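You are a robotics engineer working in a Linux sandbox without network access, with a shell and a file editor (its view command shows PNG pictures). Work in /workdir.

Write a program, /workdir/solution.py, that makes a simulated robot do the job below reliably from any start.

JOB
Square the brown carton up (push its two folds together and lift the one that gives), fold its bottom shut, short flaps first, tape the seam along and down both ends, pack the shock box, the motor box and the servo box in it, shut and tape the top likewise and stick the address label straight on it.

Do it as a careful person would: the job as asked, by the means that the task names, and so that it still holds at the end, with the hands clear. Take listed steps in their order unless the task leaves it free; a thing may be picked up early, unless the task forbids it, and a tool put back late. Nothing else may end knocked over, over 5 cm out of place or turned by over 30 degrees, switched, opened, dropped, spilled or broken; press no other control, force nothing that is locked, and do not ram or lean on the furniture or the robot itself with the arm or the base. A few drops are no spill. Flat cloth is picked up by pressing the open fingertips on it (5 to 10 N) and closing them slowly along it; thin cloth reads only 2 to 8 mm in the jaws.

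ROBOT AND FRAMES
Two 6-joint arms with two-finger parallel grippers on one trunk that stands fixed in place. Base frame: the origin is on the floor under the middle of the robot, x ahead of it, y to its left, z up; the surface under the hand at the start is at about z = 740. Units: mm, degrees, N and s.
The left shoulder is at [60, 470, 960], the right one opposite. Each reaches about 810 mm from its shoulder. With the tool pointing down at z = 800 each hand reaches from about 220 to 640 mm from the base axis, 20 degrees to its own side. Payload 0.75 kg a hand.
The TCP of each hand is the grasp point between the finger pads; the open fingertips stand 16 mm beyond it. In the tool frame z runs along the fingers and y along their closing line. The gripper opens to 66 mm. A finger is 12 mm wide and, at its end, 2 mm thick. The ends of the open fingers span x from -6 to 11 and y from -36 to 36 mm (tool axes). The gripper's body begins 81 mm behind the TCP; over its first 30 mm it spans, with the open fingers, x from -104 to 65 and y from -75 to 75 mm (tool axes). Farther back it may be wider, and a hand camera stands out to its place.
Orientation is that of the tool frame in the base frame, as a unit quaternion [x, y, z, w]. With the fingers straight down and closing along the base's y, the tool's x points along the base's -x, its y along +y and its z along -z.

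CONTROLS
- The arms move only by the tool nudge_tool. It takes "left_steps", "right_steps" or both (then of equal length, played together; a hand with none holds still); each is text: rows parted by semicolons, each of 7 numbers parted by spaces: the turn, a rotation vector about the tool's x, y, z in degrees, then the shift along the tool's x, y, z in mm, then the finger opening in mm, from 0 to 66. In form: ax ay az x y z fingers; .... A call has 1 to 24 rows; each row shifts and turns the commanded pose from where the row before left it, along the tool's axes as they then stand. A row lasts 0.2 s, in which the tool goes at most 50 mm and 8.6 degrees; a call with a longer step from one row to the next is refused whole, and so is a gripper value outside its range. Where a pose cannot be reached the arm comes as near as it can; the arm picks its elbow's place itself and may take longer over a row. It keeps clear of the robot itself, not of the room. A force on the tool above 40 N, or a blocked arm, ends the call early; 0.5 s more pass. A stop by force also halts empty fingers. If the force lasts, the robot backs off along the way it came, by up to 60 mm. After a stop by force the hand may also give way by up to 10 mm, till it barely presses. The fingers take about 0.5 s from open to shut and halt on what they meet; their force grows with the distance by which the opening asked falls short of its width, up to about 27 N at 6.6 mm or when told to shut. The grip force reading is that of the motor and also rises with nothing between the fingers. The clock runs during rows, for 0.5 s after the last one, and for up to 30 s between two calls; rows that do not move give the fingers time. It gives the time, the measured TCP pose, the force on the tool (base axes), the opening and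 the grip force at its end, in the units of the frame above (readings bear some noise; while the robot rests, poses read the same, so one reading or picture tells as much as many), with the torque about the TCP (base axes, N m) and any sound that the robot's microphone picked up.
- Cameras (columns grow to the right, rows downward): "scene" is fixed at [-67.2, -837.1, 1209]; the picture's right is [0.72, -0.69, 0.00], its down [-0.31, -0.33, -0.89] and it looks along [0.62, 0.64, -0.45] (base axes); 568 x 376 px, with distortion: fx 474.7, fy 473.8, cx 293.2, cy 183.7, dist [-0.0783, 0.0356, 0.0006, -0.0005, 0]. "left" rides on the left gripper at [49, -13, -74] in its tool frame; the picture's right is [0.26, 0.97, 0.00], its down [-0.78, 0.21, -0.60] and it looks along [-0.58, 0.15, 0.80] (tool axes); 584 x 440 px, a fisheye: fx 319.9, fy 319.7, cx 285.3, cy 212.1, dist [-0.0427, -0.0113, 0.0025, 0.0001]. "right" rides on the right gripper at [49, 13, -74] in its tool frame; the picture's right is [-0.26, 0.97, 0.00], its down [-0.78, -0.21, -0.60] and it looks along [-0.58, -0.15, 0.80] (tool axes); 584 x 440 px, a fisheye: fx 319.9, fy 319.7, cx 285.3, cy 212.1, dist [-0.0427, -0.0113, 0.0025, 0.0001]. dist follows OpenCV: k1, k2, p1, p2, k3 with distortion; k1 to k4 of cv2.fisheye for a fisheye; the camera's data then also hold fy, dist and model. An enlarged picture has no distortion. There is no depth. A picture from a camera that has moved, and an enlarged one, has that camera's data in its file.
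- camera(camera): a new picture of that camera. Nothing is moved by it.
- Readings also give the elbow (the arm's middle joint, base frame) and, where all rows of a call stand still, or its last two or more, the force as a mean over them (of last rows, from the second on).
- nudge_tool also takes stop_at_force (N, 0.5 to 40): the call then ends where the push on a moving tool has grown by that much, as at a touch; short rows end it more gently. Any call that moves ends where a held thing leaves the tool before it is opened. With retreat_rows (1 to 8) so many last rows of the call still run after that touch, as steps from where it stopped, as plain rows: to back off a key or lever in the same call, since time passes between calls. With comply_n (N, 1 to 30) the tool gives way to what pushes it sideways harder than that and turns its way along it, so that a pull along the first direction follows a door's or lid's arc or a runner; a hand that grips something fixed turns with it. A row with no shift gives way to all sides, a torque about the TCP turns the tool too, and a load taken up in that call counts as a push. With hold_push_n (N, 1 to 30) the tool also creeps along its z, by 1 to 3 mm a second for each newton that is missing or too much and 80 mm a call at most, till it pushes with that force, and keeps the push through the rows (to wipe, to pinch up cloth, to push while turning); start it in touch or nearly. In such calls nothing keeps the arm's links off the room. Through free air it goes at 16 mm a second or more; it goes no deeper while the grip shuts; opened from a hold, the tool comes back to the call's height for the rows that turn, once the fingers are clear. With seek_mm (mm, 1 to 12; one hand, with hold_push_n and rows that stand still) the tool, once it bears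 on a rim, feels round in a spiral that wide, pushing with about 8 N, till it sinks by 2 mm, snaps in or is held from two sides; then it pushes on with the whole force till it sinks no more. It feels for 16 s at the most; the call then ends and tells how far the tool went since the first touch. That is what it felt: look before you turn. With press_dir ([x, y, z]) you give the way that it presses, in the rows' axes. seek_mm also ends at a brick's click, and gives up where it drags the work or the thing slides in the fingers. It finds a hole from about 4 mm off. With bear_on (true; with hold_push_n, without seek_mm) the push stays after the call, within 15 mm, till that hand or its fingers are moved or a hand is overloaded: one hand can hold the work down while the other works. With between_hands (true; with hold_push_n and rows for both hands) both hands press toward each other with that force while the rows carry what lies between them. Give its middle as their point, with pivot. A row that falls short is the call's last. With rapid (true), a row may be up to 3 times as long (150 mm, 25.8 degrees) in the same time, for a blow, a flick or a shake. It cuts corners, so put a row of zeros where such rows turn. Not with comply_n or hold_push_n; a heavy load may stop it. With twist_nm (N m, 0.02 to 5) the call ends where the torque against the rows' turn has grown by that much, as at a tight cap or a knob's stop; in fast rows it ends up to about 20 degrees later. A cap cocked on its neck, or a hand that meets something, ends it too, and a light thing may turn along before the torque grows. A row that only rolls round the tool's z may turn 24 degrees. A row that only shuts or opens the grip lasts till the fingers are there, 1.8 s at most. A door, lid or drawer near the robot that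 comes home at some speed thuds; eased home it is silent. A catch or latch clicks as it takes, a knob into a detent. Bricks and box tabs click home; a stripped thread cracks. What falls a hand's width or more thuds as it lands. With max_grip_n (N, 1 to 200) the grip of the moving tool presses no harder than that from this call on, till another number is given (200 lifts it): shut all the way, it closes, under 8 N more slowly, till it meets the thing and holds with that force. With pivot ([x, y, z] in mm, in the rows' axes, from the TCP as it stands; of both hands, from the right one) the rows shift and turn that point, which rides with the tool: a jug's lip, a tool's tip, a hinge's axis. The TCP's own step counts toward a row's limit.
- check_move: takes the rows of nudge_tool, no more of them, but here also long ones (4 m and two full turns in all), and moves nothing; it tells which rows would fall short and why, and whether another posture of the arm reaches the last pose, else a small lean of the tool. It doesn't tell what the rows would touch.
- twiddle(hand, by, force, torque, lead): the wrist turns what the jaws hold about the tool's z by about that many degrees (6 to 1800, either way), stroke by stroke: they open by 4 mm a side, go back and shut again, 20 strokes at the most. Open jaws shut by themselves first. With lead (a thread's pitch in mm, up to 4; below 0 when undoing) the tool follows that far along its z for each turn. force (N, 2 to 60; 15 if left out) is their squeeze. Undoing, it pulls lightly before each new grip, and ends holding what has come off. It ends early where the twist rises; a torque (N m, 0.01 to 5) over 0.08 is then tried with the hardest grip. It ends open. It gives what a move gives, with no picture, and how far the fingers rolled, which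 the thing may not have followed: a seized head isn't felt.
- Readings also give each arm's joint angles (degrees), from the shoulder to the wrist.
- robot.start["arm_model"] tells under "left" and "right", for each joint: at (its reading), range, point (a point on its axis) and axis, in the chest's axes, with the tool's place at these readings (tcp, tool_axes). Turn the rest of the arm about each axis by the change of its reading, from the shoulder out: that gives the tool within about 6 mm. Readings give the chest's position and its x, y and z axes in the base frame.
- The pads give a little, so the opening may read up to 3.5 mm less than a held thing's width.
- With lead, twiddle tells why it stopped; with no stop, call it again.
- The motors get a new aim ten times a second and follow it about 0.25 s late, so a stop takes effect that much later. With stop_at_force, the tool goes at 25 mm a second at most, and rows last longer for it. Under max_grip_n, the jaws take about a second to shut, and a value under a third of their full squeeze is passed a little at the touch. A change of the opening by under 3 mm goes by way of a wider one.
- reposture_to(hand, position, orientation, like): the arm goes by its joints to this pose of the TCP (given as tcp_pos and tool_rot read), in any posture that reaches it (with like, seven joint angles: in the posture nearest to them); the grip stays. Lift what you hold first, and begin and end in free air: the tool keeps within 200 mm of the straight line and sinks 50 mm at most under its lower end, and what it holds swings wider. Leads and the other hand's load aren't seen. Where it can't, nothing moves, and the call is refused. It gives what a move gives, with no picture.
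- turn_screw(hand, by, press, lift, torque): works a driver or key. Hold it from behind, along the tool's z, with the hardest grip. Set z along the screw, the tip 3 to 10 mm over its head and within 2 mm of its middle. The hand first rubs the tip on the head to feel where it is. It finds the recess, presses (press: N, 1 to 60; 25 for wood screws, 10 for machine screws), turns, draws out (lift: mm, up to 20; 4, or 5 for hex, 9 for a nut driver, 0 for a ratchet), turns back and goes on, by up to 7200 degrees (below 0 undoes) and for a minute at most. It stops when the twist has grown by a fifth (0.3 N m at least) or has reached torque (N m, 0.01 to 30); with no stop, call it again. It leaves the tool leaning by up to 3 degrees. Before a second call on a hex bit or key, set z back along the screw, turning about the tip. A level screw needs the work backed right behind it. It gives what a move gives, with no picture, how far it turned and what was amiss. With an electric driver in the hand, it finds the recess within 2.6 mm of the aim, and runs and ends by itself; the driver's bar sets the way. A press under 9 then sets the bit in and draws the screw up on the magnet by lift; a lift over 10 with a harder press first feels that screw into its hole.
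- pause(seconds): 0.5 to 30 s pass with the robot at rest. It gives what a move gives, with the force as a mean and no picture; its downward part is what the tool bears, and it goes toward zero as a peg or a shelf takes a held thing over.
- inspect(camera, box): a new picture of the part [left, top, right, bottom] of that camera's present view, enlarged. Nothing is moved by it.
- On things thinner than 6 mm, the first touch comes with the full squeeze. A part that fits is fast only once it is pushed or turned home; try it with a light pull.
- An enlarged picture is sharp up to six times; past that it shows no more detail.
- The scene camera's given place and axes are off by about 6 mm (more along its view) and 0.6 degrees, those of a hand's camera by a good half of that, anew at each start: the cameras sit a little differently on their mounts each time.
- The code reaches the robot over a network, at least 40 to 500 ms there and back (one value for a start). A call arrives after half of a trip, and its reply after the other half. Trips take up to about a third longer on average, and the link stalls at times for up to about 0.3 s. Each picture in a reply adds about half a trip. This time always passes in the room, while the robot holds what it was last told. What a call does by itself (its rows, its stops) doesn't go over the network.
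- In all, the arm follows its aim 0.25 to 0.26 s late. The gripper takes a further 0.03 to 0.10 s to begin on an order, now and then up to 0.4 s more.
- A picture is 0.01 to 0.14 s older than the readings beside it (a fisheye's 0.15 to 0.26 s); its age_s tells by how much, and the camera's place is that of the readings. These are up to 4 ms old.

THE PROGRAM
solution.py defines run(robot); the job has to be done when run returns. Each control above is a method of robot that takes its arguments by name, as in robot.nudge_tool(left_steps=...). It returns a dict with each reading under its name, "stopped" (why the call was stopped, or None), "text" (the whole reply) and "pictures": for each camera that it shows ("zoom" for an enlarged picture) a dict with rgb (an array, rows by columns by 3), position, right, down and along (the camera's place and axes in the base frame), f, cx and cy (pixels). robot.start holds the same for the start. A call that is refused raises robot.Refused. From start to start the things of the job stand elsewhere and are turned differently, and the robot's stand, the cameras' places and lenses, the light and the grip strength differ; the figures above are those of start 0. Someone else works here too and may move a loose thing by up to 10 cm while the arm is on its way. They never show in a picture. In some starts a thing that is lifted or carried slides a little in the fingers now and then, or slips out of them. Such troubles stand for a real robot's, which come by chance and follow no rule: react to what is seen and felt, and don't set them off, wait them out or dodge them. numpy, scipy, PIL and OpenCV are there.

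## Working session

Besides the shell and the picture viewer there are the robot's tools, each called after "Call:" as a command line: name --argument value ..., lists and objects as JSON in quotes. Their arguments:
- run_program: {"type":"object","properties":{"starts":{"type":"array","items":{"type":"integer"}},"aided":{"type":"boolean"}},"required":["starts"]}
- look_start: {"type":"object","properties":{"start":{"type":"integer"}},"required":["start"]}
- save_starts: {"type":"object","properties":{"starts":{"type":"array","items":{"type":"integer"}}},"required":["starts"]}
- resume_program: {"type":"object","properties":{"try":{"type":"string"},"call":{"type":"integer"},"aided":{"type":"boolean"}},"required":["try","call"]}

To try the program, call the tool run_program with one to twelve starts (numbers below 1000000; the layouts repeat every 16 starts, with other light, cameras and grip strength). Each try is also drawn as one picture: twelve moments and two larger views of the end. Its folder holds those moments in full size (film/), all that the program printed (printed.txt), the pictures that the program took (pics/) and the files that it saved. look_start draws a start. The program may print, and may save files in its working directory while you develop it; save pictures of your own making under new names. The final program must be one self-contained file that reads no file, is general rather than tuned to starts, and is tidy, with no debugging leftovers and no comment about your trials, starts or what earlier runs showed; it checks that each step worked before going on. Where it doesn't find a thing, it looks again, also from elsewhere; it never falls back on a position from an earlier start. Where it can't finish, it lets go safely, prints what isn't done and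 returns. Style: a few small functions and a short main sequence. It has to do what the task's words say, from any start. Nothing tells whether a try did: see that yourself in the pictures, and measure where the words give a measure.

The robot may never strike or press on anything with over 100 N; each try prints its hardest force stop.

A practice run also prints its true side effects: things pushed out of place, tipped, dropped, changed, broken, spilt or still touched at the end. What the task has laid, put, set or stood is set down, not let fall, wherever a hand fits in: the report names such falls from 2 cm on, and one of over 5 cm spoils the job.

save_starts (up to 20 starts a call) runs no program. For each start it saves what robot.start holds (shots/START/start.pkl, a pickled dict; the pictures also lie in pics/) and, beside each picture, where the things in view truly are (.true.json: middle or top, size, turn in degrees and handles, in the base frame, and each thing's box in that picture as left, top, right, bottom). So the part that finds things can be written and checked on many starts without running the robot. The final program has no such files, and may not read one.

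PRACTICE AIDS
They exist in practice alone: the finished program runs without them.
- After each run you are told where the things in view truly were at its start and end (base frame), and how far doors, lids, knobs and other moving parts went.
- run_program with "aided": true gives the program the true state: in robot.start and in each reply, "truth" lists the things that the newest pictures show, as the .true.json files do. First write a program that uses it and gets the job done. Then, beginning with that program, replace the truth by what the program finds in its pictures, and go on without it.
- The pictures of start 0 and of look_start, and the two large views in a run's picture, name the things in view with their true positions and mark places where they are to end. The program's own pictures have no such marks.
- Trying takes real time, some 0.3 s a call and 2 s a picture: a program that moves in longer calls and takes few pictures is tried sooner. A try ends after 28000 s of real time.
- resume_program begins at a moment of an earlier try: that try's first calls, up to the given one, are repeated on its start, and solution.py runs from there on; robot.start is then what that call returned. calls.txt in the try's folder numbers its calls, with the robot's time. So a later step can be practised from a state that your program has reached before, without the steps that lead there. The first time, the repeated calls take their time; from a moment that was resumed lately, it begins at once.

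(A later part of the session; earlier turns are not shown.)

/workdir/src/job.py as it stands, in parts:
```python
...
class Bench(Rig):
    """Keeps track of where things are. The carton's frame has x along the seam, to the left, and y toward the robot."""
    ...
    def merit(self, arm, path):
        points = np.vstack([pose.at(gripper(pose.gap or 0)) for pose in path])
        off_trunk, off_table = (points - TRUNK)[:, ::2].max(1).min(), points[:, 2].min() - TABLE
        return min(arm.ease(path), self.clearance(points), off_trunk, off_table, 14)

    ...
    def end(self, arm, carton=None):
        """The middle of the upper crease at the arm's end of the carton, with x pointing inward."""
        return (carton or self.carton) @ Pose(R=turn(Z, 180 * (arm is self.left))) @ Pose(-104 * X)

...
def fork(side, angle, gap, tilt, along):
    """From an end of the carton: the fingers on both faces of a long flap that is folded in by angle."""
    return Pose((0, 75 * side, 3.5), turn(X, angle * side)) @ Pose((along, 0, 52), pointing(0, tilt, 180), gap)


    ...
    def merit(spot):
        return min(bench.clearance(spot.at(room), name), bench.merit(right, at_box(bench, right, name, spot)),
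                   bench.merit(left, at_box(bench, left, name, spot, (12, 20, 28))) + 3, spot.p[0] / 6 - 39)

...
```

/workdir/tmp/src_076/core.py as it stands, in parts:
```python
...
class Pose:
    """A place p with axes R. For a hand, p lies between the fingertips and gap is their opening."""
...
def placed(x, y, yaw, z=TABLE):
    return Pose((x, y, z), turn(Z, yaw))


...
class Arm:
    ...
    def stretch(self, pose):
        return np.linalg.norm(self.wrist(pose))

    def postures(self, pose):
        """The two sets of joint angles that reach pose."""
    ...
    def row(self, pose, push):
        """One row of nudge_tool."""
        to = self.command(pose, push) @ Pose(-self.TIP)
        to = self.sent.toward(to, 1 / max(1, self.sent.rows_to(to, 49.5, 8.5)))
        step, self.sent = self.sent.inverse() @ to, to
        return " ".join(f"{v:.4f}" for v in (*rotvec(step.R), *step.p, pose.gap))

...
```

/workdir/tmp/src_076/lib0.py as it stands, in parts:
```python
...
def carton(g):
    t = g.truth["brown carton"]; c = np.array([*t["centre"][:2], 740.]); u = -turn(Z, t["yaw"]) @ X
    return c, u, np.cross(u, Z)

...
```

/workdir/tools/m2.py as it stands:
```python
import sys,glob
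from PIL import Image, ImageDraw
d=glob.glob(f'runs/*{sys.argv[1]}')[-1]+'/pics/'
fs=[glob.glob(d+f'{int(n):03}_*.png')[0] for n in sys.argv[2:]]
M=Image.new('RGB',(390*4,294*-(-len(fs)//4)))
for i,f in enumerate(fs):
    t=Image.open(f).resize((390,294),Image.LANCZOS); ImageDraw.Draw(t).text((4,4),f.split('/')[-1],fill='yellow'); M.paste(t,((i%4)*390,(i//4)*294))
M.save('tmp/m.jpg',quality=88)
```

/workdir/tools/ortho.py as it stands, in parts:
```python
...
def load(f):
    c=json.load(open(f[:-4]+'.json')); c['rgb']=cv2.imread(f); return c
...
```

View /workdir/runs/078_start11215/film.png

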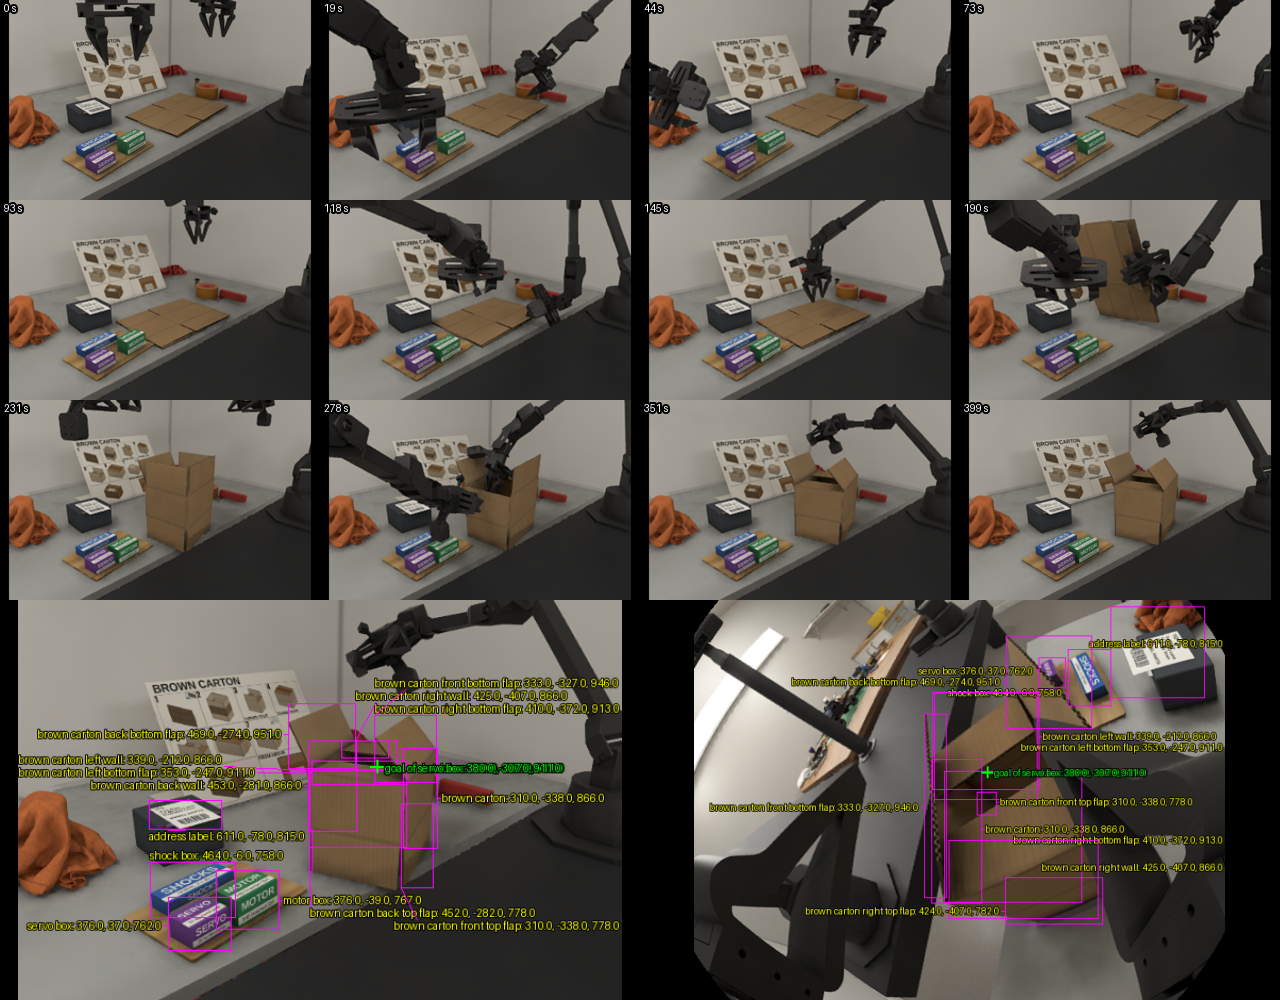

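View /workdir/runs/078_start11203/film.png

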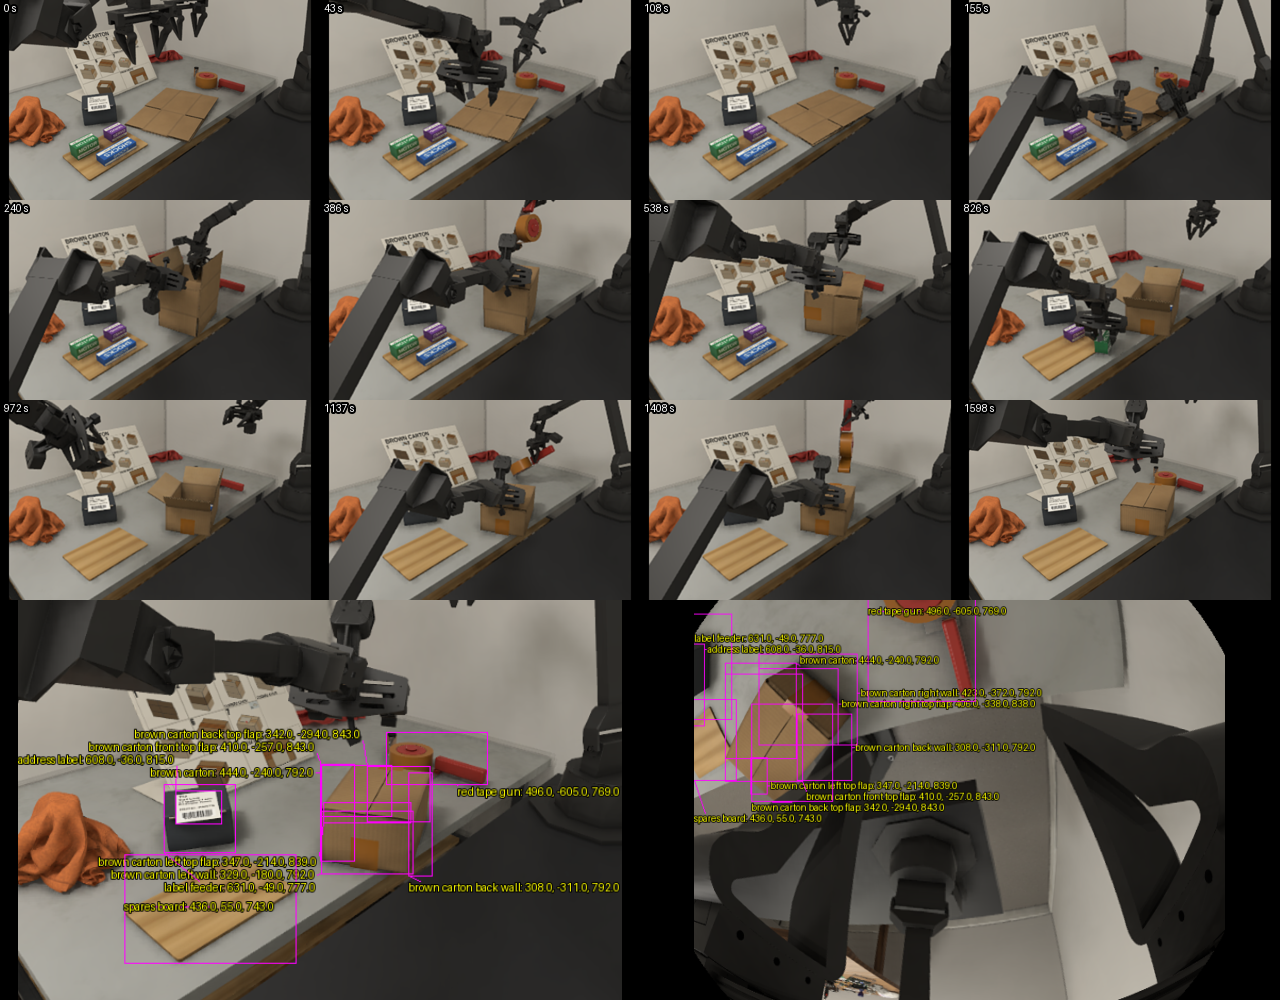

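```bash
cd /workdir && python3 tools/m2.py 11203 455 470 473 498 513 516 541 555 558 588 603 606; sed -n 140,170p runs/078_start11215/calls.txt | tr '\n' ';'; echo; sed -n 425,571p runs/078_start11203/calls.txt | sed 's/nudge_tool/n/' | tr '\n' ';'; echo; grep -n "cannot reach" -B32 -A6 src/core.py; grep -n "def ease" -A14 src/core.py;  grep -n "def stretch" -A8 src/core.py; cat tools/dry.py; ls runs/078_start11203/film
```

```text
140 323.1 s reposture_to;141 323.9 s nudge_tool;142 324.8 s reposture_to;143 325.9 s nudge_tool;144 329.3 s nudge_tool;145 330.2 s reposture_to;146 331.3 s nudge_tool;147 333.0 s nudge_tool;148 333.8 s reposture_to;149 336.2 s nudge_tool;150 337.3 s pause;151 337.5 s camera;152 337.8 s camera;153 340.9 s nudge_tool;154 341.8 s reposture_to;155 342.8 s nudge_tool;156 343.7 s reposture_to;157 344.6 s nudge_tool;158 345.4 s reposture_to;159 346.5 s nudge_tool;160 349.6 s nudge_tool;161 350.6 s reposture_to;162 351.6 s nudge_tool;163 353.4 s nudge_tool;164 354.2 s reposture_to;165 356.5 s nudge_tool;166 357.7 s pause;167 357.8 s camera;168 358.1 s camera;169 361.4 s nudge_tool;170 362.4 s reposture_to;
425 1178.9 s n;426 1184.0 s n;427 1187.7 s n;428 1189.4 s n;429 1192.1 s n;430 1193.2 s n;431 1198.9 s n;432 1204.6 s n;433 1207.9 s n;434 1213.6 s n;435 1215.7 s n;436 1217.2 s n;437 1219.5 s n;438 1221.0 s n;439 1224.5 s n;440 1225.6 s reposture_to;441 1230.7 s n;442 1232.1 s pause;443 1232.5 s camera;444 1237.1 s n;445 1238.5 s pause;446 1238.8 s camera;447 1241.1 s n;448 1244.2 s n;449 1247.1 s n;450 1251.4 s n;451 1252.7 s n;452 1255.8 s n;453 1261.6 s n;454 1267.3 s n;455 1271.0 s n;456 1272.4 s pause;457 1272.7 s camera;458 1274.3 s n;459 1275.7 s pause;460 1276.0 s camera;461 1277.4 s n;462 1280.5 s n;463 1286.2 s n;464 1289.1 s n;465 1292.8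 s n;466 1294.7 s n;467 1299.8 s n;468 1303.5 s n;469 1305.2 s n;470 1308.0 s n;471 1309.0 s n;472 1314.8 s n;473 1320.5 s n;474 1323.8 s n;475 1329.5 s n;476 1331.5 s n;477 1333.0 s n;478 1335.3 s n;479 1336.8 s n;480 1340.5 s n;481 1341.7 s reposture_to;482 1346.8 s n;483 1348.1 s pause;484 1348.5 s camera;485 1353.2 s n;486 1354.5 s pause;487 1354.9 s camera;488 1357.2 s n;489 1360.3 s n;490 1363.0 s n;491 1367.3 s n;492 1368.6 s n;493 1371.7 s n;494 1377.4 s n;495 1383.1 s n;496 1387.0 s n;497 1388.3 s pause;498 1388.7 s camera;499 1390.3 s n;500 1391.7 s pause;501 1392.0 s camera;502 1393.4 s n;503 1396.5 s n;504 1402.2 s n;505 1405.1 s n;506 1407.9 s n;507 1411.6 s n;508 1417.3 s n;509 1420.2 s n;510 1422.9 s n;511 1426.7 s n;512 1432.4 s n;513 1435.3 s n;514 1438.1 s n;515 1440.0 s n;516 1441.7 s n;517 1442.8 s n;518 1448.5 s n;519 1454.2 s n;520 1457.5 s n;521 1463.2 s n;522 1465.5 s n;523 1466.9 s n;524 1469.2 s n;525 1470.9 s n;526 1474.4 s n;527 1475.5 s reposture_to;528 1480.6 s n;529 1482.0 s pause;530 1482.4 s camera;531 1487.0 s n;532 1488.4 s pause;533 1488.8 s camera;534 1491.2 s n;535 1494.2 s n;536 1496.9 s n;537 1501.2 s n;538 1502.5 s n;539 1505.6 s n;540 1511.3 s n;541 1517.0 s n;542 1520.9 s n;543 1522.3 s pause;544 1522.7 s camera;545 1524.2 s n;546 1525.6 s pause;547 1526.0 s camera;548 1527.4 s n;549 1530.5 s n;550 1536.2 s n;551 1539.1 s n;552 1542.8 s n;553 1544.7 s n;554 1549.8 s n;555 1553.5 s n;556 1555.2 s n;557 1557.9 s n;558 1559.0 s n;559 1564.7 s n;560 1570.4 s n;561 1573.7 s n;562 1579.4 s n;563 1581.5 s n;564 1583.0 s n;565 1585.3 s n;566 1586.6 s n;567 1590.4 s n;568 1591.5 s reposture_to;569 1592.8 s n;570 1596.5 s n;571 1597.6 s reposture_to;
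261-        steps = [{arm: arm.goal for arm in paths}]
262-        for k in range(max(map(len, paths.values()))):
263-            here = steps[-1]
264-            there = {arm: path[min(k, len(path) - 1)] for arm, path in paths.items()}
265-            there = {arm: to.opened(here[arm].gap) if to.gap is None else to for arm, to in there.items()}
266-            count = 1 + int(max(here[arm].rows_to(there[arm], speed, spin) for arm in paths))
267-            steps += [{arm: here[arm].toward(there[arm], (i + 1) / count) for arm in paths} for i in range(count)]
268-        for first in range(1, len(steps), 24):
269-            rows = {arm: [] for arm in paths}
270-            for k, step in enumerate(steps[first:first + 24], first):
271-                for arm in paths:
272-                    change = (push or {}).get(arm, 0) - arm.push
273-                    change *= min(1, max(build / (np.linalg.norm(change) + 1e-9), 1 / (len(steps) - k)))
274-                    rows[arm].append(arm.row(step[arm], arm.push + change))
275-            self.read(self.robot.nudge_tool(**{arm.name + "_steps": ";".join(rows[arm]) for arm in paths}, **options))
276-            self.check_reply(paths)
277-
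278-    def check_reply(self, moved):
279-        """After a stop both arms go slack: an arm that was only holding something down takes its push up again."""
280-        why = self.reply["stopped"]
281-        if why:
282-            holding = [(arm, arm.goal, arm.push) for arm in self.arms if arm not in moved and arm.push.any()]
283-            for arm in self.arms:
284-                arm.rest(arm.goal.gap)
285-            for arm, goal, push in holding:
286-                self.move({arm: [goal] * 3}, push={arm: push})
287-            raise Failed(why)
288-        if "out of reach" in self.reply["text"]:
289-            for arm in moved:
290-                arm.rest(arm.goal.gap)
291-                arm.row(arm.goal, arm.push)
292-                self.agree(arm)
293:            raise OutOfReach("a hand cannot reach its place")
294-
295-    def travel(self, paths, speed=38, spin=7.5, push=None):
296-        """Bring each arm to the first pose of its path, in the posture from which the rest is easiest."""
297-        def go():
298-            self.move({arm: arm.way_to(path) for arm, path in paths.items()}, speed, spin, push)
299-
174:    def ease(self, path):
175-        """How many degrees path stays from the joints' ends and from a straight wrist."""
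176-        bent = min(self.postures(pose)[0][4] for pose in path)
177-        folded = min(map(self.stretch, path)) / 5 - 27
178-        return min(bent / 2 + 4, folded, max(self.room(path, q) for q in self.postures(path[0])))
179-
180-    def way_to(self, path):
181-        """Poses that lead to path[0] by turning the joints evenly, without the hand dipping on the way."""
182-        start = self.joints
183-        end = max(self.postures(path[0]), key=lambda q: min(self.room(path, q), 4))
184-        count = 1 + int(max(abs(end - start).max() / 7, np.linalg.norm(path[0].p - self.goal.p) / 33))
185-        way = []
186-        for part in np.arange(1, count) / count:
187-            q = start + (end - start) * part
188-            for _ in range(3):
142:    def stretch(self, pose):
143-        return np.linalg.norm(self.wrist(pose))
144-
145-    def postures(self, pose):
146-        """The two sets of joint angles that reach pose."""
147-        w, upper = self.wrist(pose), np.linalg.norm(self.UPPER)
148-        d = min(np.linalg.norm(w), upper + self.FORE - 0.01)
149-        bend = np.degrees(np.arccos((d * d - upper ** 2 - self.FORE ** 2) / (2 * upper * self.FORE)))
150-        rise = np.degrees(np.arcsin(unit(w)[2]) + np.arcsin(self.FORE * sin(bend) / d))
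"""dry.py starts... [v]: kinematic dry run of solution.py with the true places in place of vision."""
import sys,os,pickle,json,io,contextlib,re
sys.path[:0]=['.','src']; sys.dont_write_bytecode=True
import numpy as np, lib0
from lib0 import *
import solution as S
GUN={0:(402,-645,1),1:(405,-630,0),2:(443,-558,3),3:(488,-603,2),4:(378,-568,0),5:(483,-568,-1),6:(435,-467,-4),7:(448,-562,-3),9:(438,-445,-1),10:(437,-571,-3),11:(436,-556,6),13:(455,-580,0),15:(503,-643,1),8:(460,-525,0),12:(460,-620,0),14:(470,-600,0)}
LIM=np.array([[-175,175],[-104,70],[12,170],[-165,165],[-105,126],[-175,175]])
TRUTH=pickle.load(open('tmp/truth.pkl','rb')) if os.path.exists('tmp/truth.pkl') else {}
GOALS={L:[],R_:[]}; row=S.Arm.row
S.Arm.row=lambda a,p,f:(GOALS[a.name].append(p),row(a,p,f))[1]
class Mock:
    class Refused(Exception): pass
    def __init__(s,n):
        s.start=pickle.load(open(f'shots/{n}/start.pkl','rb')); s.T={}
        for c in ['scene','right','left']:
            for t in json.load(open(f'shots/{n}/pics/000_{c}.true.json'))['things']: s.T[t['name']]=t
        s.T.update(TRUTH.get(n,{})); s.w={}; s.t=0; s.n=0
        s.P={h:(np.array(s.start[h+'_tcp_pos']),Rot.from_quat(s.start[h+'_tool_rot']).as_matrix()) for h in SH}
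        s.q={h:np.delete(s.start[h+'_joint angles'],2) for h in SH}; s.g={L:66,R_:66}; s.A=dict(s.P)
    def reply(s):
        r=dict(s.start); r['text']='heard: rip, rip'; r['stopped']=None
        for h in SH:
            r[h+'_tcp_pos']=list(s.P[h][0]); r[h+'_tool_rot']=list(Rot.from_matrix(s.P[h][1]).as_quat()); r[h+'_joint angles']=list(np.insert(s.q[h],2,0)); r[h+'_grip_width']=s.g[h]
        return r
    def nudge_tool(s,left_steps=None,right_steps=None,**o):
        s.n+=1; w=s.w.setdefault((' '.join(x[:11]+x[x.index(':'):] if len(x)>15 else x for x in s.where[:3]),s.rig.carton and int(s.rig.carton.p[2])),{}); g=s.rig
        rows={h:[[float(x) for x in r.split()] for r in t.split(';')] for h,t in ((L,left_steps),(R_,right_steps)) if t}
        N=len(next(iter(rows.values()))); s.t+=N*.2+.8
        for k in range(N):
            for h in rows:
                r=rows[h][k]; p,R=s.P[h]; p,R=s.P[h]=(p+R@r[3:6],R@Rot.from_rotvec(r[:3],degrees=True).as_matrix()); s.g[h]=r[6]
                if np.linalg.norm(r[:3])>8.6 or np.linalg.norm(r[3:6])>50: w[h,'LONGROW']=1
                qs=[ik(h,p,R,f) for f in (1,-1)]; G=GOALS[h].pop(0)
                if qs[0] is None: w[h,'STRETCH']=round(reach(h,p,R)); continue
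                q=min(qs,key=lambda q:abs(q-s.q[h]).max())
                if abs(q-s.q[h]).max()>35: w[h,'JUMP']=np.round(q).astype(int)
                s.q[h]=q
                if (q<LIM[:,0]+2).any() or (q>LIM[:,1]-2).any(): w[h,'LIMIT']=np.round(q).astype(int)
                p,R=s.A[h]=(G.at(-S.Arm.TIP),G.R)
                if k%2 and k<N-1: continue
                o_=L if h==R_ else R_; near=np.linalg.norm(s.P[L][0]-s.P[R_][0])<260
                if near: other=cKDTree(np.vstack(list(hand_points(o_,*s.A[o_],s.g[o_]).values())))
                for part,P in hand_points(h,p,R,r[6]).items():
                    ds={}
                    for n,pl in g.places.items():
                        if n=='tape gun':
                            if part!='finger' or 'gun' not in s.where[0]:
                                if not any('take_gun' in x or 'roll_gun' in x or 'tape_lid' in x or 'put_gun' in x for x in s.where): ds['gun']=min(box_dist(P,pl.at(c)+Z*29,pl.R,z) for c,z in (((0,0,0),(120,22,34)),((123,26,0),(100,100,50)),((123,26,0),(30,30,58)),((205,-15,0),(85,60,52))))
                        elif n=='address label': ds['feeder']=box_dist(P,pl.at((26,0,37)),pl.R,(120,118,75))
                        elif n in S.BOXES and not(part=='finger' and re.search('box|pack',s.where[0])): ds[n[:5]]=box_dist(P,pl.at(Z*(6+S.BOXES[n][3]/2)),pl.R,S.BOXES[n][1:])
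                    if g.carton and not s.where[0].startswith('roll_quarter'):
                        C=g.carton; H=C.p[2]-740; free=s.where[0].startswith('travel')
                        if free or part!='finger': ds['carton']=box_dist(P,C.p-Z*H/2,C.R,(214,155,H))+(0 if free else 6)
                        if free:
                            for k2,a in enumerate(g.flaps):
                                F=C@S.Pose(R=turn(Z,90*k2))@S.Pose(X*(76 if k2%2 else 106),turn(Y,-a)); ds['carton']=min(ds['carton'],box_dist(P,F.at(Z*38),F.R,(4,206 if k2%2 else 144,76)))
                    ds['platform']=box_dist(P,[-35,0,790],np.eye(3),[400,1300,90])
                    if part not in('forearm','wrist'): ds['body']=box_dist(P,SH[h]-[0,0,40],np.eye(3),[150,150,230])
                    if part!='finger': ds['table']=P[:,2].min()-740
                    ds['leaflet']=(650+(P[:,2]-740)*.25-P[:,0]).min()
                    if near: ds['hand']=other.query(P)[0].min()-5
                    for nm,d in ds.items():
                        if d<8: w[h,part,nm]=min(round(d),w.get((h,part,nm),99))
        return s.reply()
    def __getattr__(s,k):
        def f(**kw): s.t+=kw.get('seconds',0)+.3; s.n+=1; return s.reply()
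        return f
from scipy.spatial import cKDTree
def dry(n):
    [v.clear() for v in GOALS.values()]; m=Mock(n); S.DRY=True; T=m.T
    def finder(name,x,y,yaw,d=(0,0,0)):
        def f(views,near=None):
            g=m.rig
            if name=='flat carton' and name in g.places:
                fr=sys._getframe(2); p=fr.f_locals['way'][-1] if 'way' in fr.f_locals else g.places[name]; n==7 and print(np.round(p.p[:2]),round(p.yaw),file=sys.stderr); return [*p.p[:2],p.yaw],1
            if name in g.places: return [*g.places[name].p[:2],g.places[name].yaw],1
            return [*S.placed(x,y,yaw).at(d)[:2],yaw],1
        S.FINDERS[name]=f
    t=T.get('brown carton') or {8:dict(centre=(512,-172),yaw=-85),14:dict(centre=(458,-222),yaw=-84)}[n]; finder('flat carton',*t['centre'][:2],t['yaw']+90,(0,-75,0)); finder('tape gun',*GUN[n],(-93.5,-17.6,0))
    t=T['label feeder']; finder('address label',*t['centre'][:2],t['yaw']+90,(-26,0,0))
    for b in S.BOXES: finder(b,*T[b]['centre'][:2],T[b]['yaw'])
    S.find_label=lambda v,p,h:(np.array([*p[:2],116]),1); S.find_flat=S.FINDERS['flat carton']; S.View=lambda *a:None; S.calibrate=lambda *a:0; S.require=lambda *a:None
    S.fit=lambda v,mo,guess,sp,sl=0:(np.array((float(os.environ.get('GAM',10)),0,0) if len(guess)==3 else guess,float),1)
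    S.Bench.amber=lambda g,sp:-abs(S.STANCES.index(round(g.carton.p[2]-740))-sys._getframe(1).f_locals.get('k',0))
    S.find_seam=lambda *a:(0,1); S.Bench.shows_tape=lambda *a:1
    S.View=lambda *a:type('V',(),dict(sample=lambda *a:np.ones(9),mask=lambda *a:0))()
    for k,v in getattr(S,'DRYFIX',{}).items(): setattr(S,k,v)
    ch=S.Bench.__dict__.get('ch') or S.Bench.choose; S.Bench.ch=ch
    def choose(g,arm,paths,*a):
        p=ch(g,arm,paths,*a); e=g.merit(arm,p)
        if e<3 and not re.search('merit|genexpr',sys._getframe(2).f_code.co_name) and sys._getframe(1).f_code.co_name!='at_box': m.w.setdefault((' '.join(S.where(1)[1:3]),0),{})[arm.name,'merit']=round(e)
        return p
    S.Bench.choose=choose
    with contextlib.redirect_stdout(io.StringIO()) as o: S.run(m)
    return n,m.rig.work.p[1],round(m.t),m.n,o.getvalue().strip(),{k:w for k,w in m.w.items() if w}
if __name__=='__main__':
    import multiprocessing as mp
    ns=[int(a) for a in sys.argv[1:] if a.isdigit()] or range(16); allw={}
    for n,wy,t,c,o,w in mp.Pool(2).map(dry,ns):
        print(f'{n}:W{wy:.0f},{t}s,{c}',o[-120:].replace('\n',' '),end=' ')
        for k,v in w.items():
            for kk,vv in v.items(): allw.setdefault(k,{}).setdefault(kk,[]).append((n,vv))
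    print()
    for k,v in allw.items():
        if re.search(os.environ.get('ONLY','.'),k[0]):
            print(*k,'|',*[kk[0][0].upper()+'/'+'/'.join(kk[1:])+'='+(' '.join(f'{n}:{x}' for n,x in vv) if len(vv)<4 and np.ndim(vv[0][1])==0 else f'{min(x for n,x in vv) if np.ndim(vv[0][1])==0 else vv[0][1]}@'+(','.join(str(n) for n,x in vv) if len(vv)<len(ns) else 'all')).replace('  ',' ').replace('  ',' ')+';' for kk,vv in v.items()])
00_0s.png
01_43s.png
02_108s.png
03_155s.png
04_240s.png
05_386s.png
06_538s.png
07_826s.png
08_972s.png
09_1137s.png
10_1408s.png
11_1598s.png
```

View /workdir/tmp/m.jpg

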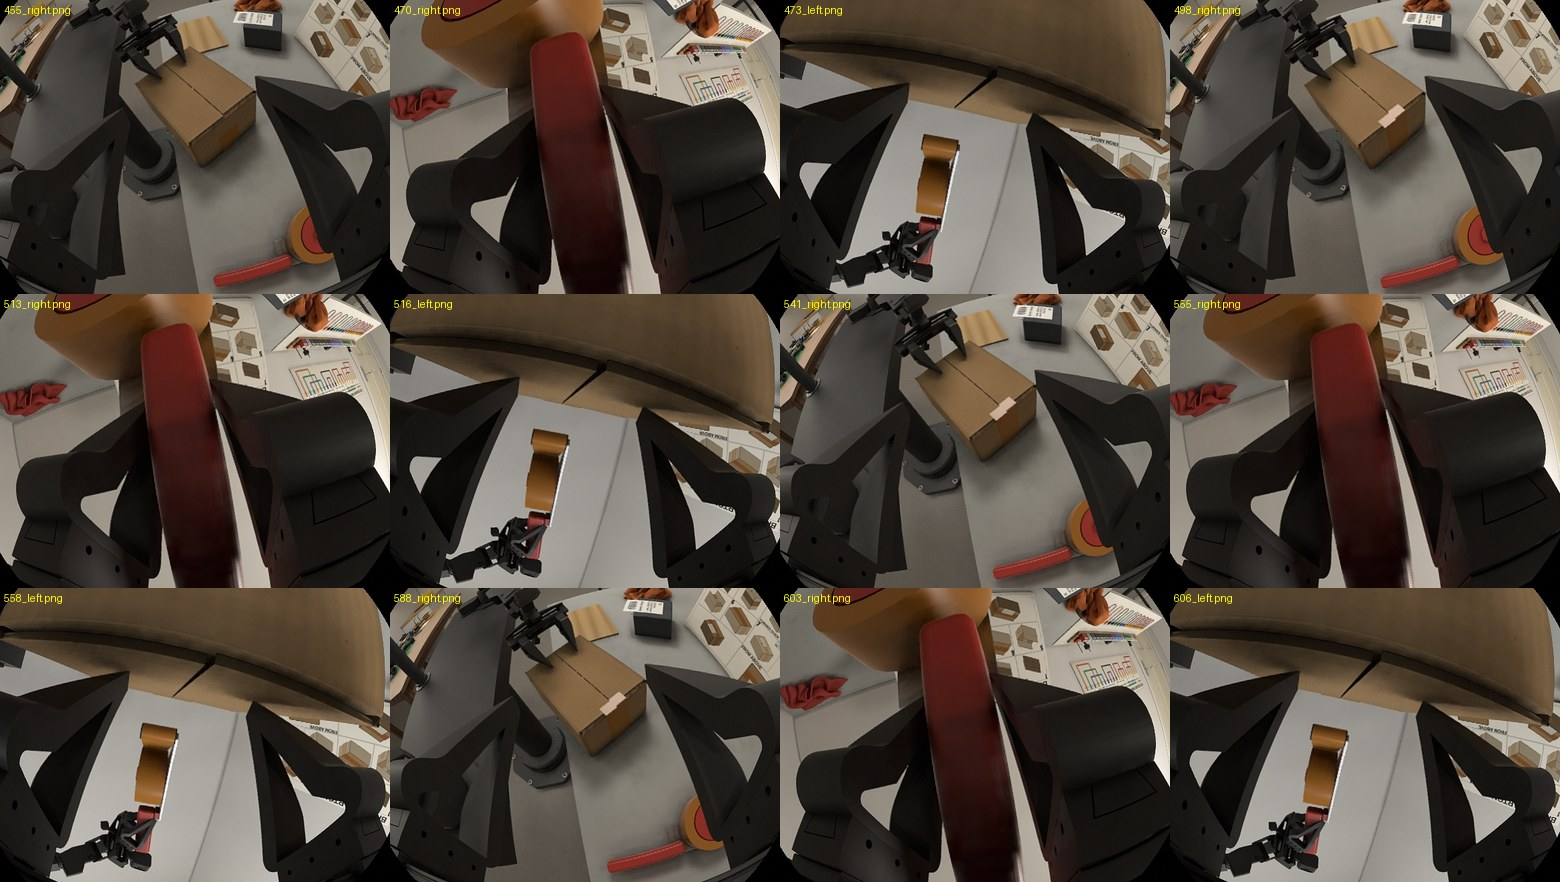

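```bash
cd /workdir && ls; ls tools; grep -l "not take on the seam" runs/*/printed.txt | tail; cat runs/076_start9612/printed.txt; f=$(grep -l "not take on the seam" runs/07[0-47]*/printed.txt runs/06*/printed.txt| tail -3); for g in $f; do echo == $g; grep -m1 -B16 "not take on the seam" $g | cut -c1-230; done; echo; grep -n "tape_lid\|tape_right_end\|take_gun" runs/077_start9612/printed.txt | tail -32 | cut -c1-260; grep -n "ROLLER\|^GUN" src/*.py | head -12
```

```text
pics
runs
shots
solution.py
src
start0
tmp
tools
amb.py
amb2.py
bn.py
cam0.py
cam1.py
cam2.py
cam3.py
cam4.py
cam5.py
chroma.py
crop.py
data.py
dry.py
ed.py
ends.py
fails.sh
final.sh
gam.py
gun.py
gunmv.py
jerr.py
last.sh
lh.py
lid.py
lw.py
m2.py
mk.py
mk_old.py
mont.py
mv.py
ortho.py
pic.py
rel.py
seam.py
sf.py
sl.py
snd.py
stiff.py
t1.py
t2.py
t3.py
top.py
top2.py
tp.py
tr.py
v.py
wall.py
runs/065_start1612/printed.txt
runs/071_start3201/printed.txt
runs/071_start3203/printed.txt
runs/071_start3209/printed.txt
runs/071_start3214/printed.txt
runs/073_start4812/printed.txt
runs/076_start9612/printed.txt
runs/078_start11203/printed.txt
Could not tape the top at attempt 1: the tape does not take on the seam
Could not tape the top at attempt 2: the tape does not take on the right end
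Could not tape the top at attempt 3: the tape does not take on the seam
The carton is packed, taped and labelled.
== runs/071_start3214/printed.txt
Trouble: the tape does not take on the seam
== runs/073_start4812/printed.txt
Trouble: the tape does not take on the seam
== runs/065_start1612/printed.txt
Trouble: the tape does not take on the right end
Trouble: the left hand does not hold the shock box
Trouble: the tape does not take on the left end
Trouble: the tape does not take on the left end
Trouble: the tape does not take on the left end
Trouble: the tape does not take on the seam

src/e1_037.py:1:ROLLER=np.array((234.5,-32.5,0))
src/e1_037.py:4:    return W@Pose((u,v,z),np.column_stack([gx,gy,np.cross(gx,gy)]))@Pose(-ROLLER)
src/e1_037.py:12:    print(f"   gun gam {gam:.0f} twist {tw:.0f} roller in B",B.inverse().at(T.at(ROLLER)),[ {k:v for k,v in t.items() if k!='box'} for n,t in g.robot.truth.items() if 'tape' in n and 'gun' not in n])
src/e1_037.py:17:    grip=tellgun(g,B); R.point=grip.inverse().at(ROLLER)
src/e1_038.py:1:ROLLER=np.array((234.5,-32.5,0))
src/e1_038.py:4:    return W@Pose((u,v,z),np.column_stack([gx,gy,np.cross(gx,gy)]))@Pose(-ROLLER)
src/e1_038.py:12:    print(f"   gun gam {gam:.0f} twist {tw:.0f} roller in B",B.inverse().at(T.at(ROLLER)),[ {k:v for k,v in t.items() if k!='box'} for n,t in g.robot.truth.items() if 'tape' in n and 'gun' not in n])
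src/e1_038.py:17:    grip=tellgun(g,B); R.point=grip.inverse().at(ROLLER)
src/e1_039.py:1:ROLLER=np.array((234.5,-32.5,0))
src/e1_039.py:4:    return W@Pose((u,v,z),np.column_stack([gx,gy,np.cross(gx,gy)]))@Pose(-ROLLER)
src/e1_039.py:12:    print(f"   gun gam {gam:.0f} twist {tw:.0f} roller in B",B.inverse().at(T.at(ROLLER)),[ {k:v for k,v in t.items() if k!='box'} for n,t in g.robot.truth.items() if 'tape' in n and 'gun' not in n])
src/e1_039.py:17:    grip=tellgun(g,B); R.point=grip.inverse().at(ROLLER)
```

```bash
cd /workdir && cat > tmp/q.py <<'P'
import sys,json,glob,pickle; sys.path[:0]=['.']; sys.dont_write_bytecode=True
import numpy as np, solution as S
class R:
    start=pickle.load(open('shots/15/start.pkl','rb'))
    def __getattr__(s,k): return lambda **kw: s.start
b=S.Bench(R()); arm=b.right
for wy,cx,cy,yaw in ((-278,380,-307,114),(-278,375,-278,100),(-278,378,-290,107),(-225,375,-225,100)):
  b.work=S.placed(375,wy,116); b.carton=S.placed(cx,cy,yaw,S.TABLE+S.UPSIDE_DOWN)
  side=S.FAR; start=-28; angle=76
  here,there=b.end(arm),b.end(arm,S.placed(375,wy,116,b.carton.p[2])); fork=S.fork; Z=S.Z; Pose=S.Pose
  for tilt,along in ((70,30),(62,30),(78,30),(54,30),(46,40),(38,45)):
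        gap = 66 if start < 20 else 40
        path = [here @ fork(side, start, gap * part, tilt, along) for part in (1, 0.75, 0.5, 0.3, 0.15, 0, 0)]
        path += [here @ fork(side, start * part, 0, tilt, along) for part in (0.7, 0.35, 0)]
        path += [there @ fork(side, angle * part, 0, tilt, along) for part in (0, 0.25, 0.5, 0.75, 1, 0.8)]
        path += [there @ fork(side, angle * 0.75, 18, tilt, along) @ Pose(-back * Z, gap=18) for back in (0, 68)]
        path= [path[0] + (Z * up - path[0].R[:, 2] * 62) for up in (50, 0)] + path
        print(cx,cy,yaw,tilt,round(b.merit(arm,path),1),[round(arm.stretch(path[k])) for k in (0,1,2,12,16,-1)],np.round(arm.postures(path[1])[0]),np.round(path[1].p))
P
python3 tmp/q.py; sed -n 295,325p src/core.py; grep -n "NEAR\b.*=" src/*.py | head -3
```

```text
380 -307 114 70 -18.1 [608, 599, 559, 511, 405, 445] [ -8.  62.  28.  66. 129. 103.] [ 534. -383.  979.]
380 -307 114 62 -18.1 [622, 610, 569, 510, 376, 414] [ -6.  68.  12.  66. 134. 111.] [ 536. -379.  986.]
380 -307 114 78 -2.4 [593, 586, 549, 511, 432, 474] [-10.  60.  40.  69. 126.  98.] [ 531. -387.  972.]
380 -307 114 54 -18.1 [633, 620, 577, 509, 347, 383] [ -4.  65.  12.  58. 136. 109.] [ 537. -373.  993.]
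380 -307 114 46 -18.1 [640, 624, 580, 504, 311, 345] [ -0.  63.  12.  50. 137. 106.] [ 533. -358.  998.]
380 -307 114 38 -18.1 [647, 629, 584, 502, 279, 311] [  3.  61.  12.  42. 138. 103.] [ 531. -346. 1004.]
375 -278 100 70 10.5 [543, 533, 501, 511, 405, 445] [-13.  42.  68.  60. 112.  89.] [ 506. -389.  979.]
375 -278 100 62 7.9 [561, 548, 514, 510, 376, 414] [-10.  42.  62.  55. 114.  92.] [ 509. -385.  986.]
375 -278 100 78 12.3 [524, 517, 488, 511, 432, 474] [-14.  42.  74.  66. 111.  85.] [ 502. -392.  972.]
375 -278 100 54 4.3 [578, 563, 526, 509, 347, 383] [ -8.  43.  55.  50. 116.  96.] [ 511. -380.  993.]
375 -278 100 46 0.7 [591, 574, 536, 504, 311, 345] [ -4.  43.  48.  45. 118.  99.] [ 512. -364.  998.]
375 -278 100 38 -10.7 [604, 586, 546, 502, 279, 311] [ -0.  45.  41.  39. 122. 103.] [ 512. -352. 1004.]
378 -290 107 70 2.9 [577, 568, 532, 511, 405, 445] [-10.  50.  52.  61. 120.  93.] [ 521. -385.  979.]
378 -290 107 62 -1.0 [593, 581, 543, 510, 376, 414] [ -8.  51.  44.  57. 122.  97.] [ 524. -380.  986.]
378 -290 107 78 5.5 [560, 553, 520, 511, 432, 474] [-12.  50.  59.  66. 118.  90.] [ 518. -388.  972.]
378 -290 107 54 -18.1 [607, 593, 554, 509, 347, 383] [ -6.  53.  35.  52. 126. 101.] [ 526. -375.  993.]
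378 -290 107 46 -18.1 [617, 601, 560, 504, 311, 345] [ -2.  55.  26.  48. 129. 104.] [ 524. -359.  998.]
378 -290 107 38 -18.1 [627, 610, 567, 502, 279, 311] [  2.  60.  12.  45. 135. 109.] [ 523. -347. 1004.]
375 -225 100 70 14 [534, 524, 498, 511, 398, 431] [ -7.  40.  71.  63. 107.  90.] [ 506. -336.  979.]
375 -225 100 62 13.4 [554, 541, 512, 512, 369, 400] [ -5.  40.  65.  57. 108.  94.] [ 509. -332.  986.]
375 -225 100 78 14 [514, 506, 484, 510, 427, 462] [ -9.  40.  78.  69. 106.  85.] [ 502. -339.  972.]
375 -225 100 54 9.5 [573, 558, 526, 512, 339, 368] [ -2.  41.  57.  52. 111.  99.] [ 511. -327.  993.]
375 -225 100 46 5.2 [590, 573, 539, 510, 305, 332] [  2.  43.  49.  47. 114. 103.] [ 512. -311.  998.]
375 -225 100 38 -18.1 [607, 588, 552, 510, 276, 300] [  5.  46.  39.  42. 119. 108.] [ 512. -299. 1004.]
    def travel(self, paths, speed=38, spin=7.5, push=None):
        """Bring each arm to the first pose of its path, in the posture from which the rest is easiest."""
        def go():
            self.move({arm: arm.way_to(path) for arm, path in paths.items()}, speed, spin, push)

        for _ in range(2):    # a wrist may stall where it passes through straight, and go on from there
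            with contextlib.suppress(OutOfReach):
                return go()
        go()

    def grip(self, arm, gap, **options):
        self.move({arm: [arm.goal.opened(gap)] * 2}, push={arm: arm.push}, **options)

    def set_down(self, arm, lowest, step=6):
        """Lower the hand till it lags behind or bears on something."""
        def lag():
            return arm.pose.p[2] - arm.goal.p[2] + arm.force[2] / 4

        lags = [lag() + 3]
        while lags[-1] < min(lags) + 4.5 and arm.goal.p[2] > lowest:
            self.move({arm: [arm.goal + Z * -step] * 3}, push={arm: arm.push})
            lags.append(lag())

    def check_hold(self, arm, least, most, thing):
        require(least < arm.pose.gap < most, f"the {arm.name} hand does not hold the {thing}")


src/job.py:4:NEAR, FAR = 1, -1    # the carton's long sides, and their places among its flaps
src/job.py:433:        bench.flaps[NEAR] = 42
```

```bash
cd /workdir && python3 tools/m2.py 11215 131 132 135 136 155 156 167 168; ls runs/078_start11215/pics | grep png | tr '\n' ' '; grep camera runs/078_start11215/calls.txt | tail -22 | tr '\n' ';'; echo; ls runs/073_start4812 runs/077_start9612; cat tools/lid.py tools/snd.py | cut -c1-260; cat tools/mk.py | cut -c1-220
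```

```text
000_left.png 000_right.png 000_scene.png 007_left.png 008_right.png 012_left.png 013_right.png 017_left.png 018_right.png 024_left.png 025_right.png 030_left.png 031_right.png 035_left.png 036_right.png 042_left.png 043_right.png 050_right.png 060_right.png 084_right.png 094_right.png 131_left.png 132_right.png 135_left.png 136_right.png 155_left.png 156_right.png 167_left.png 168_right.png 184_left.png 185_right.png 201_left.png 202_right.png 218_left.png 219_right.png 28 45.7 s camera;29 46.0 s camera;33 58.0 s camera;34 58.3 s camera;39 79.5 s camera;47 94.5 s camera;66 134.9 s camera;74 148.8 s camera;104 232.6 s camera;105 232.9 s camera;108 235.5 s camera;109 235.8 s camera;125 290.2 s camera;126 290.5 s camera;135 316.6 s camera;136 316.9 s camera;151 337.5 s camera;152 337.8 s camera;167 357.8 s camera;168 358.1 s camera;183 378.3 s camera;184 378.6 s camera;
runs/073_start4812:
calls.txt
film
film.png
log.pkl
pics
printed.txt
solution.py

runs/077_start9612:
calls.txt
film
film.png
log.pkl
pics
printed.txt
solution.py
"""lid.py run:start:call ...: the lid seen from above (rectified from the two hands' views)"""
import sys; sys.path.insert(0,'tools')
from data import *
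ims=[]
for a in sys.argv[1:]:
    r,s,c=a.split(':'); c=int(c); d=rd(r+':'+s); log,notes=pickle.load(open(d+'/log.pkl','rb')); S=shots(d)
    o=[n for n in notes if n[0]==c and n[1]=='fit'][-1][3]; ss=[x for x in S if 0<=c-x[0]<2 and x[1] in('left','right')]
    C=placed(*o[0][:3],thaw(ss[0][5]['g'])['carton'].p[2]); row=[]
    for x in ss:
        v=view(x); G=np.stack(np.meshgrid(np.arange(120,-120,-.75),np.arange(-60,60,.75),[6]),-1)[:,:,0]
        row.append(np.uint8(v.sample(v.rgb,C.at(G)))[...,::-1])
    im=np.ascontiguousarray(np.hstack(row)); cv2.putText(im,a,(2,12),0,.45,(0,255,255),1); ims.append(im)
ims+=[ims[0]*0]*(len(ims)%2); cv2.imwrite('tmp/t.jpg',np.vstack([np.hstack(ims[i:i+2]) for i in range(0,len(ims),2)]))
import sys,pickle,glob,re
for d in sorted(glob.glob('runs/*')):
    if int(d[5:8])<int(sys.argv[1]): continue
    try: log,notes=pickle.load(open(d+'/log.pkl','rb'))
    except Exception: continue
    s='';last=None
    for e in log:
        if e[1]!='nudge_tool': continue
        h=''.join(x.partition('heard:')[2] for x in e[3]['extra']).replace('rip','r').replace('snap','S').replace(', ','').strip()
        if e[5][0].startswith(('roll:','roll_gun:')): s+=('' if e[5][1]==last else '|')+h; last=e[5][1]
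        elif h: s+=f' [{e[0]} {e[5][0]} {h}] '
        elif 'put_gun' in e[5][0] and last: s+='   '; last=None
    if s: print(d[5:],s)
"""mk.py first:last [zoomed,names] [run:start:call] [e2.py] : builds solution.py from the parts. TRIES env limits attempts."""
import sys,pickle,glob,os
A=sys.argv[1:]; a,b=A[0].split(':')
src=''.join(open(f'src/{p}.py').read() for p in('core','vision','job','dbg'))+open('src/'+next((x for x in A if x.endswith('.py')),'e1.py')).read()
src+=f"\nFIRST,LAST,ZOOMED={a or 0},{b or 99},{tuple(next((x for x in A[1:] if ':' not in x and '.' not in x),'').split(','))}\n"
if 'TRIES' in os.environ: src=src.replace('for self.tried in range(4)','for self.tried in range(%s)'%os.environ['TRIES'])
for x in A[1:]:
    if x.count(':')==2:
        r,s,call=map(int,x.split(':')); d=f'runs/{r:03}_start{s}'; log=pickle.load(open(d+'/log.pkl','rb'))[0]
        st=[e for e in log if e[0]<=call][-1][4]; st['g']=([e for e in log if e[0]>call] or log[-1:])[0][4]['g']
        src+='\nSTATE='+repr((call,st))+'\n'
open('solution.py','w').write(src)
```

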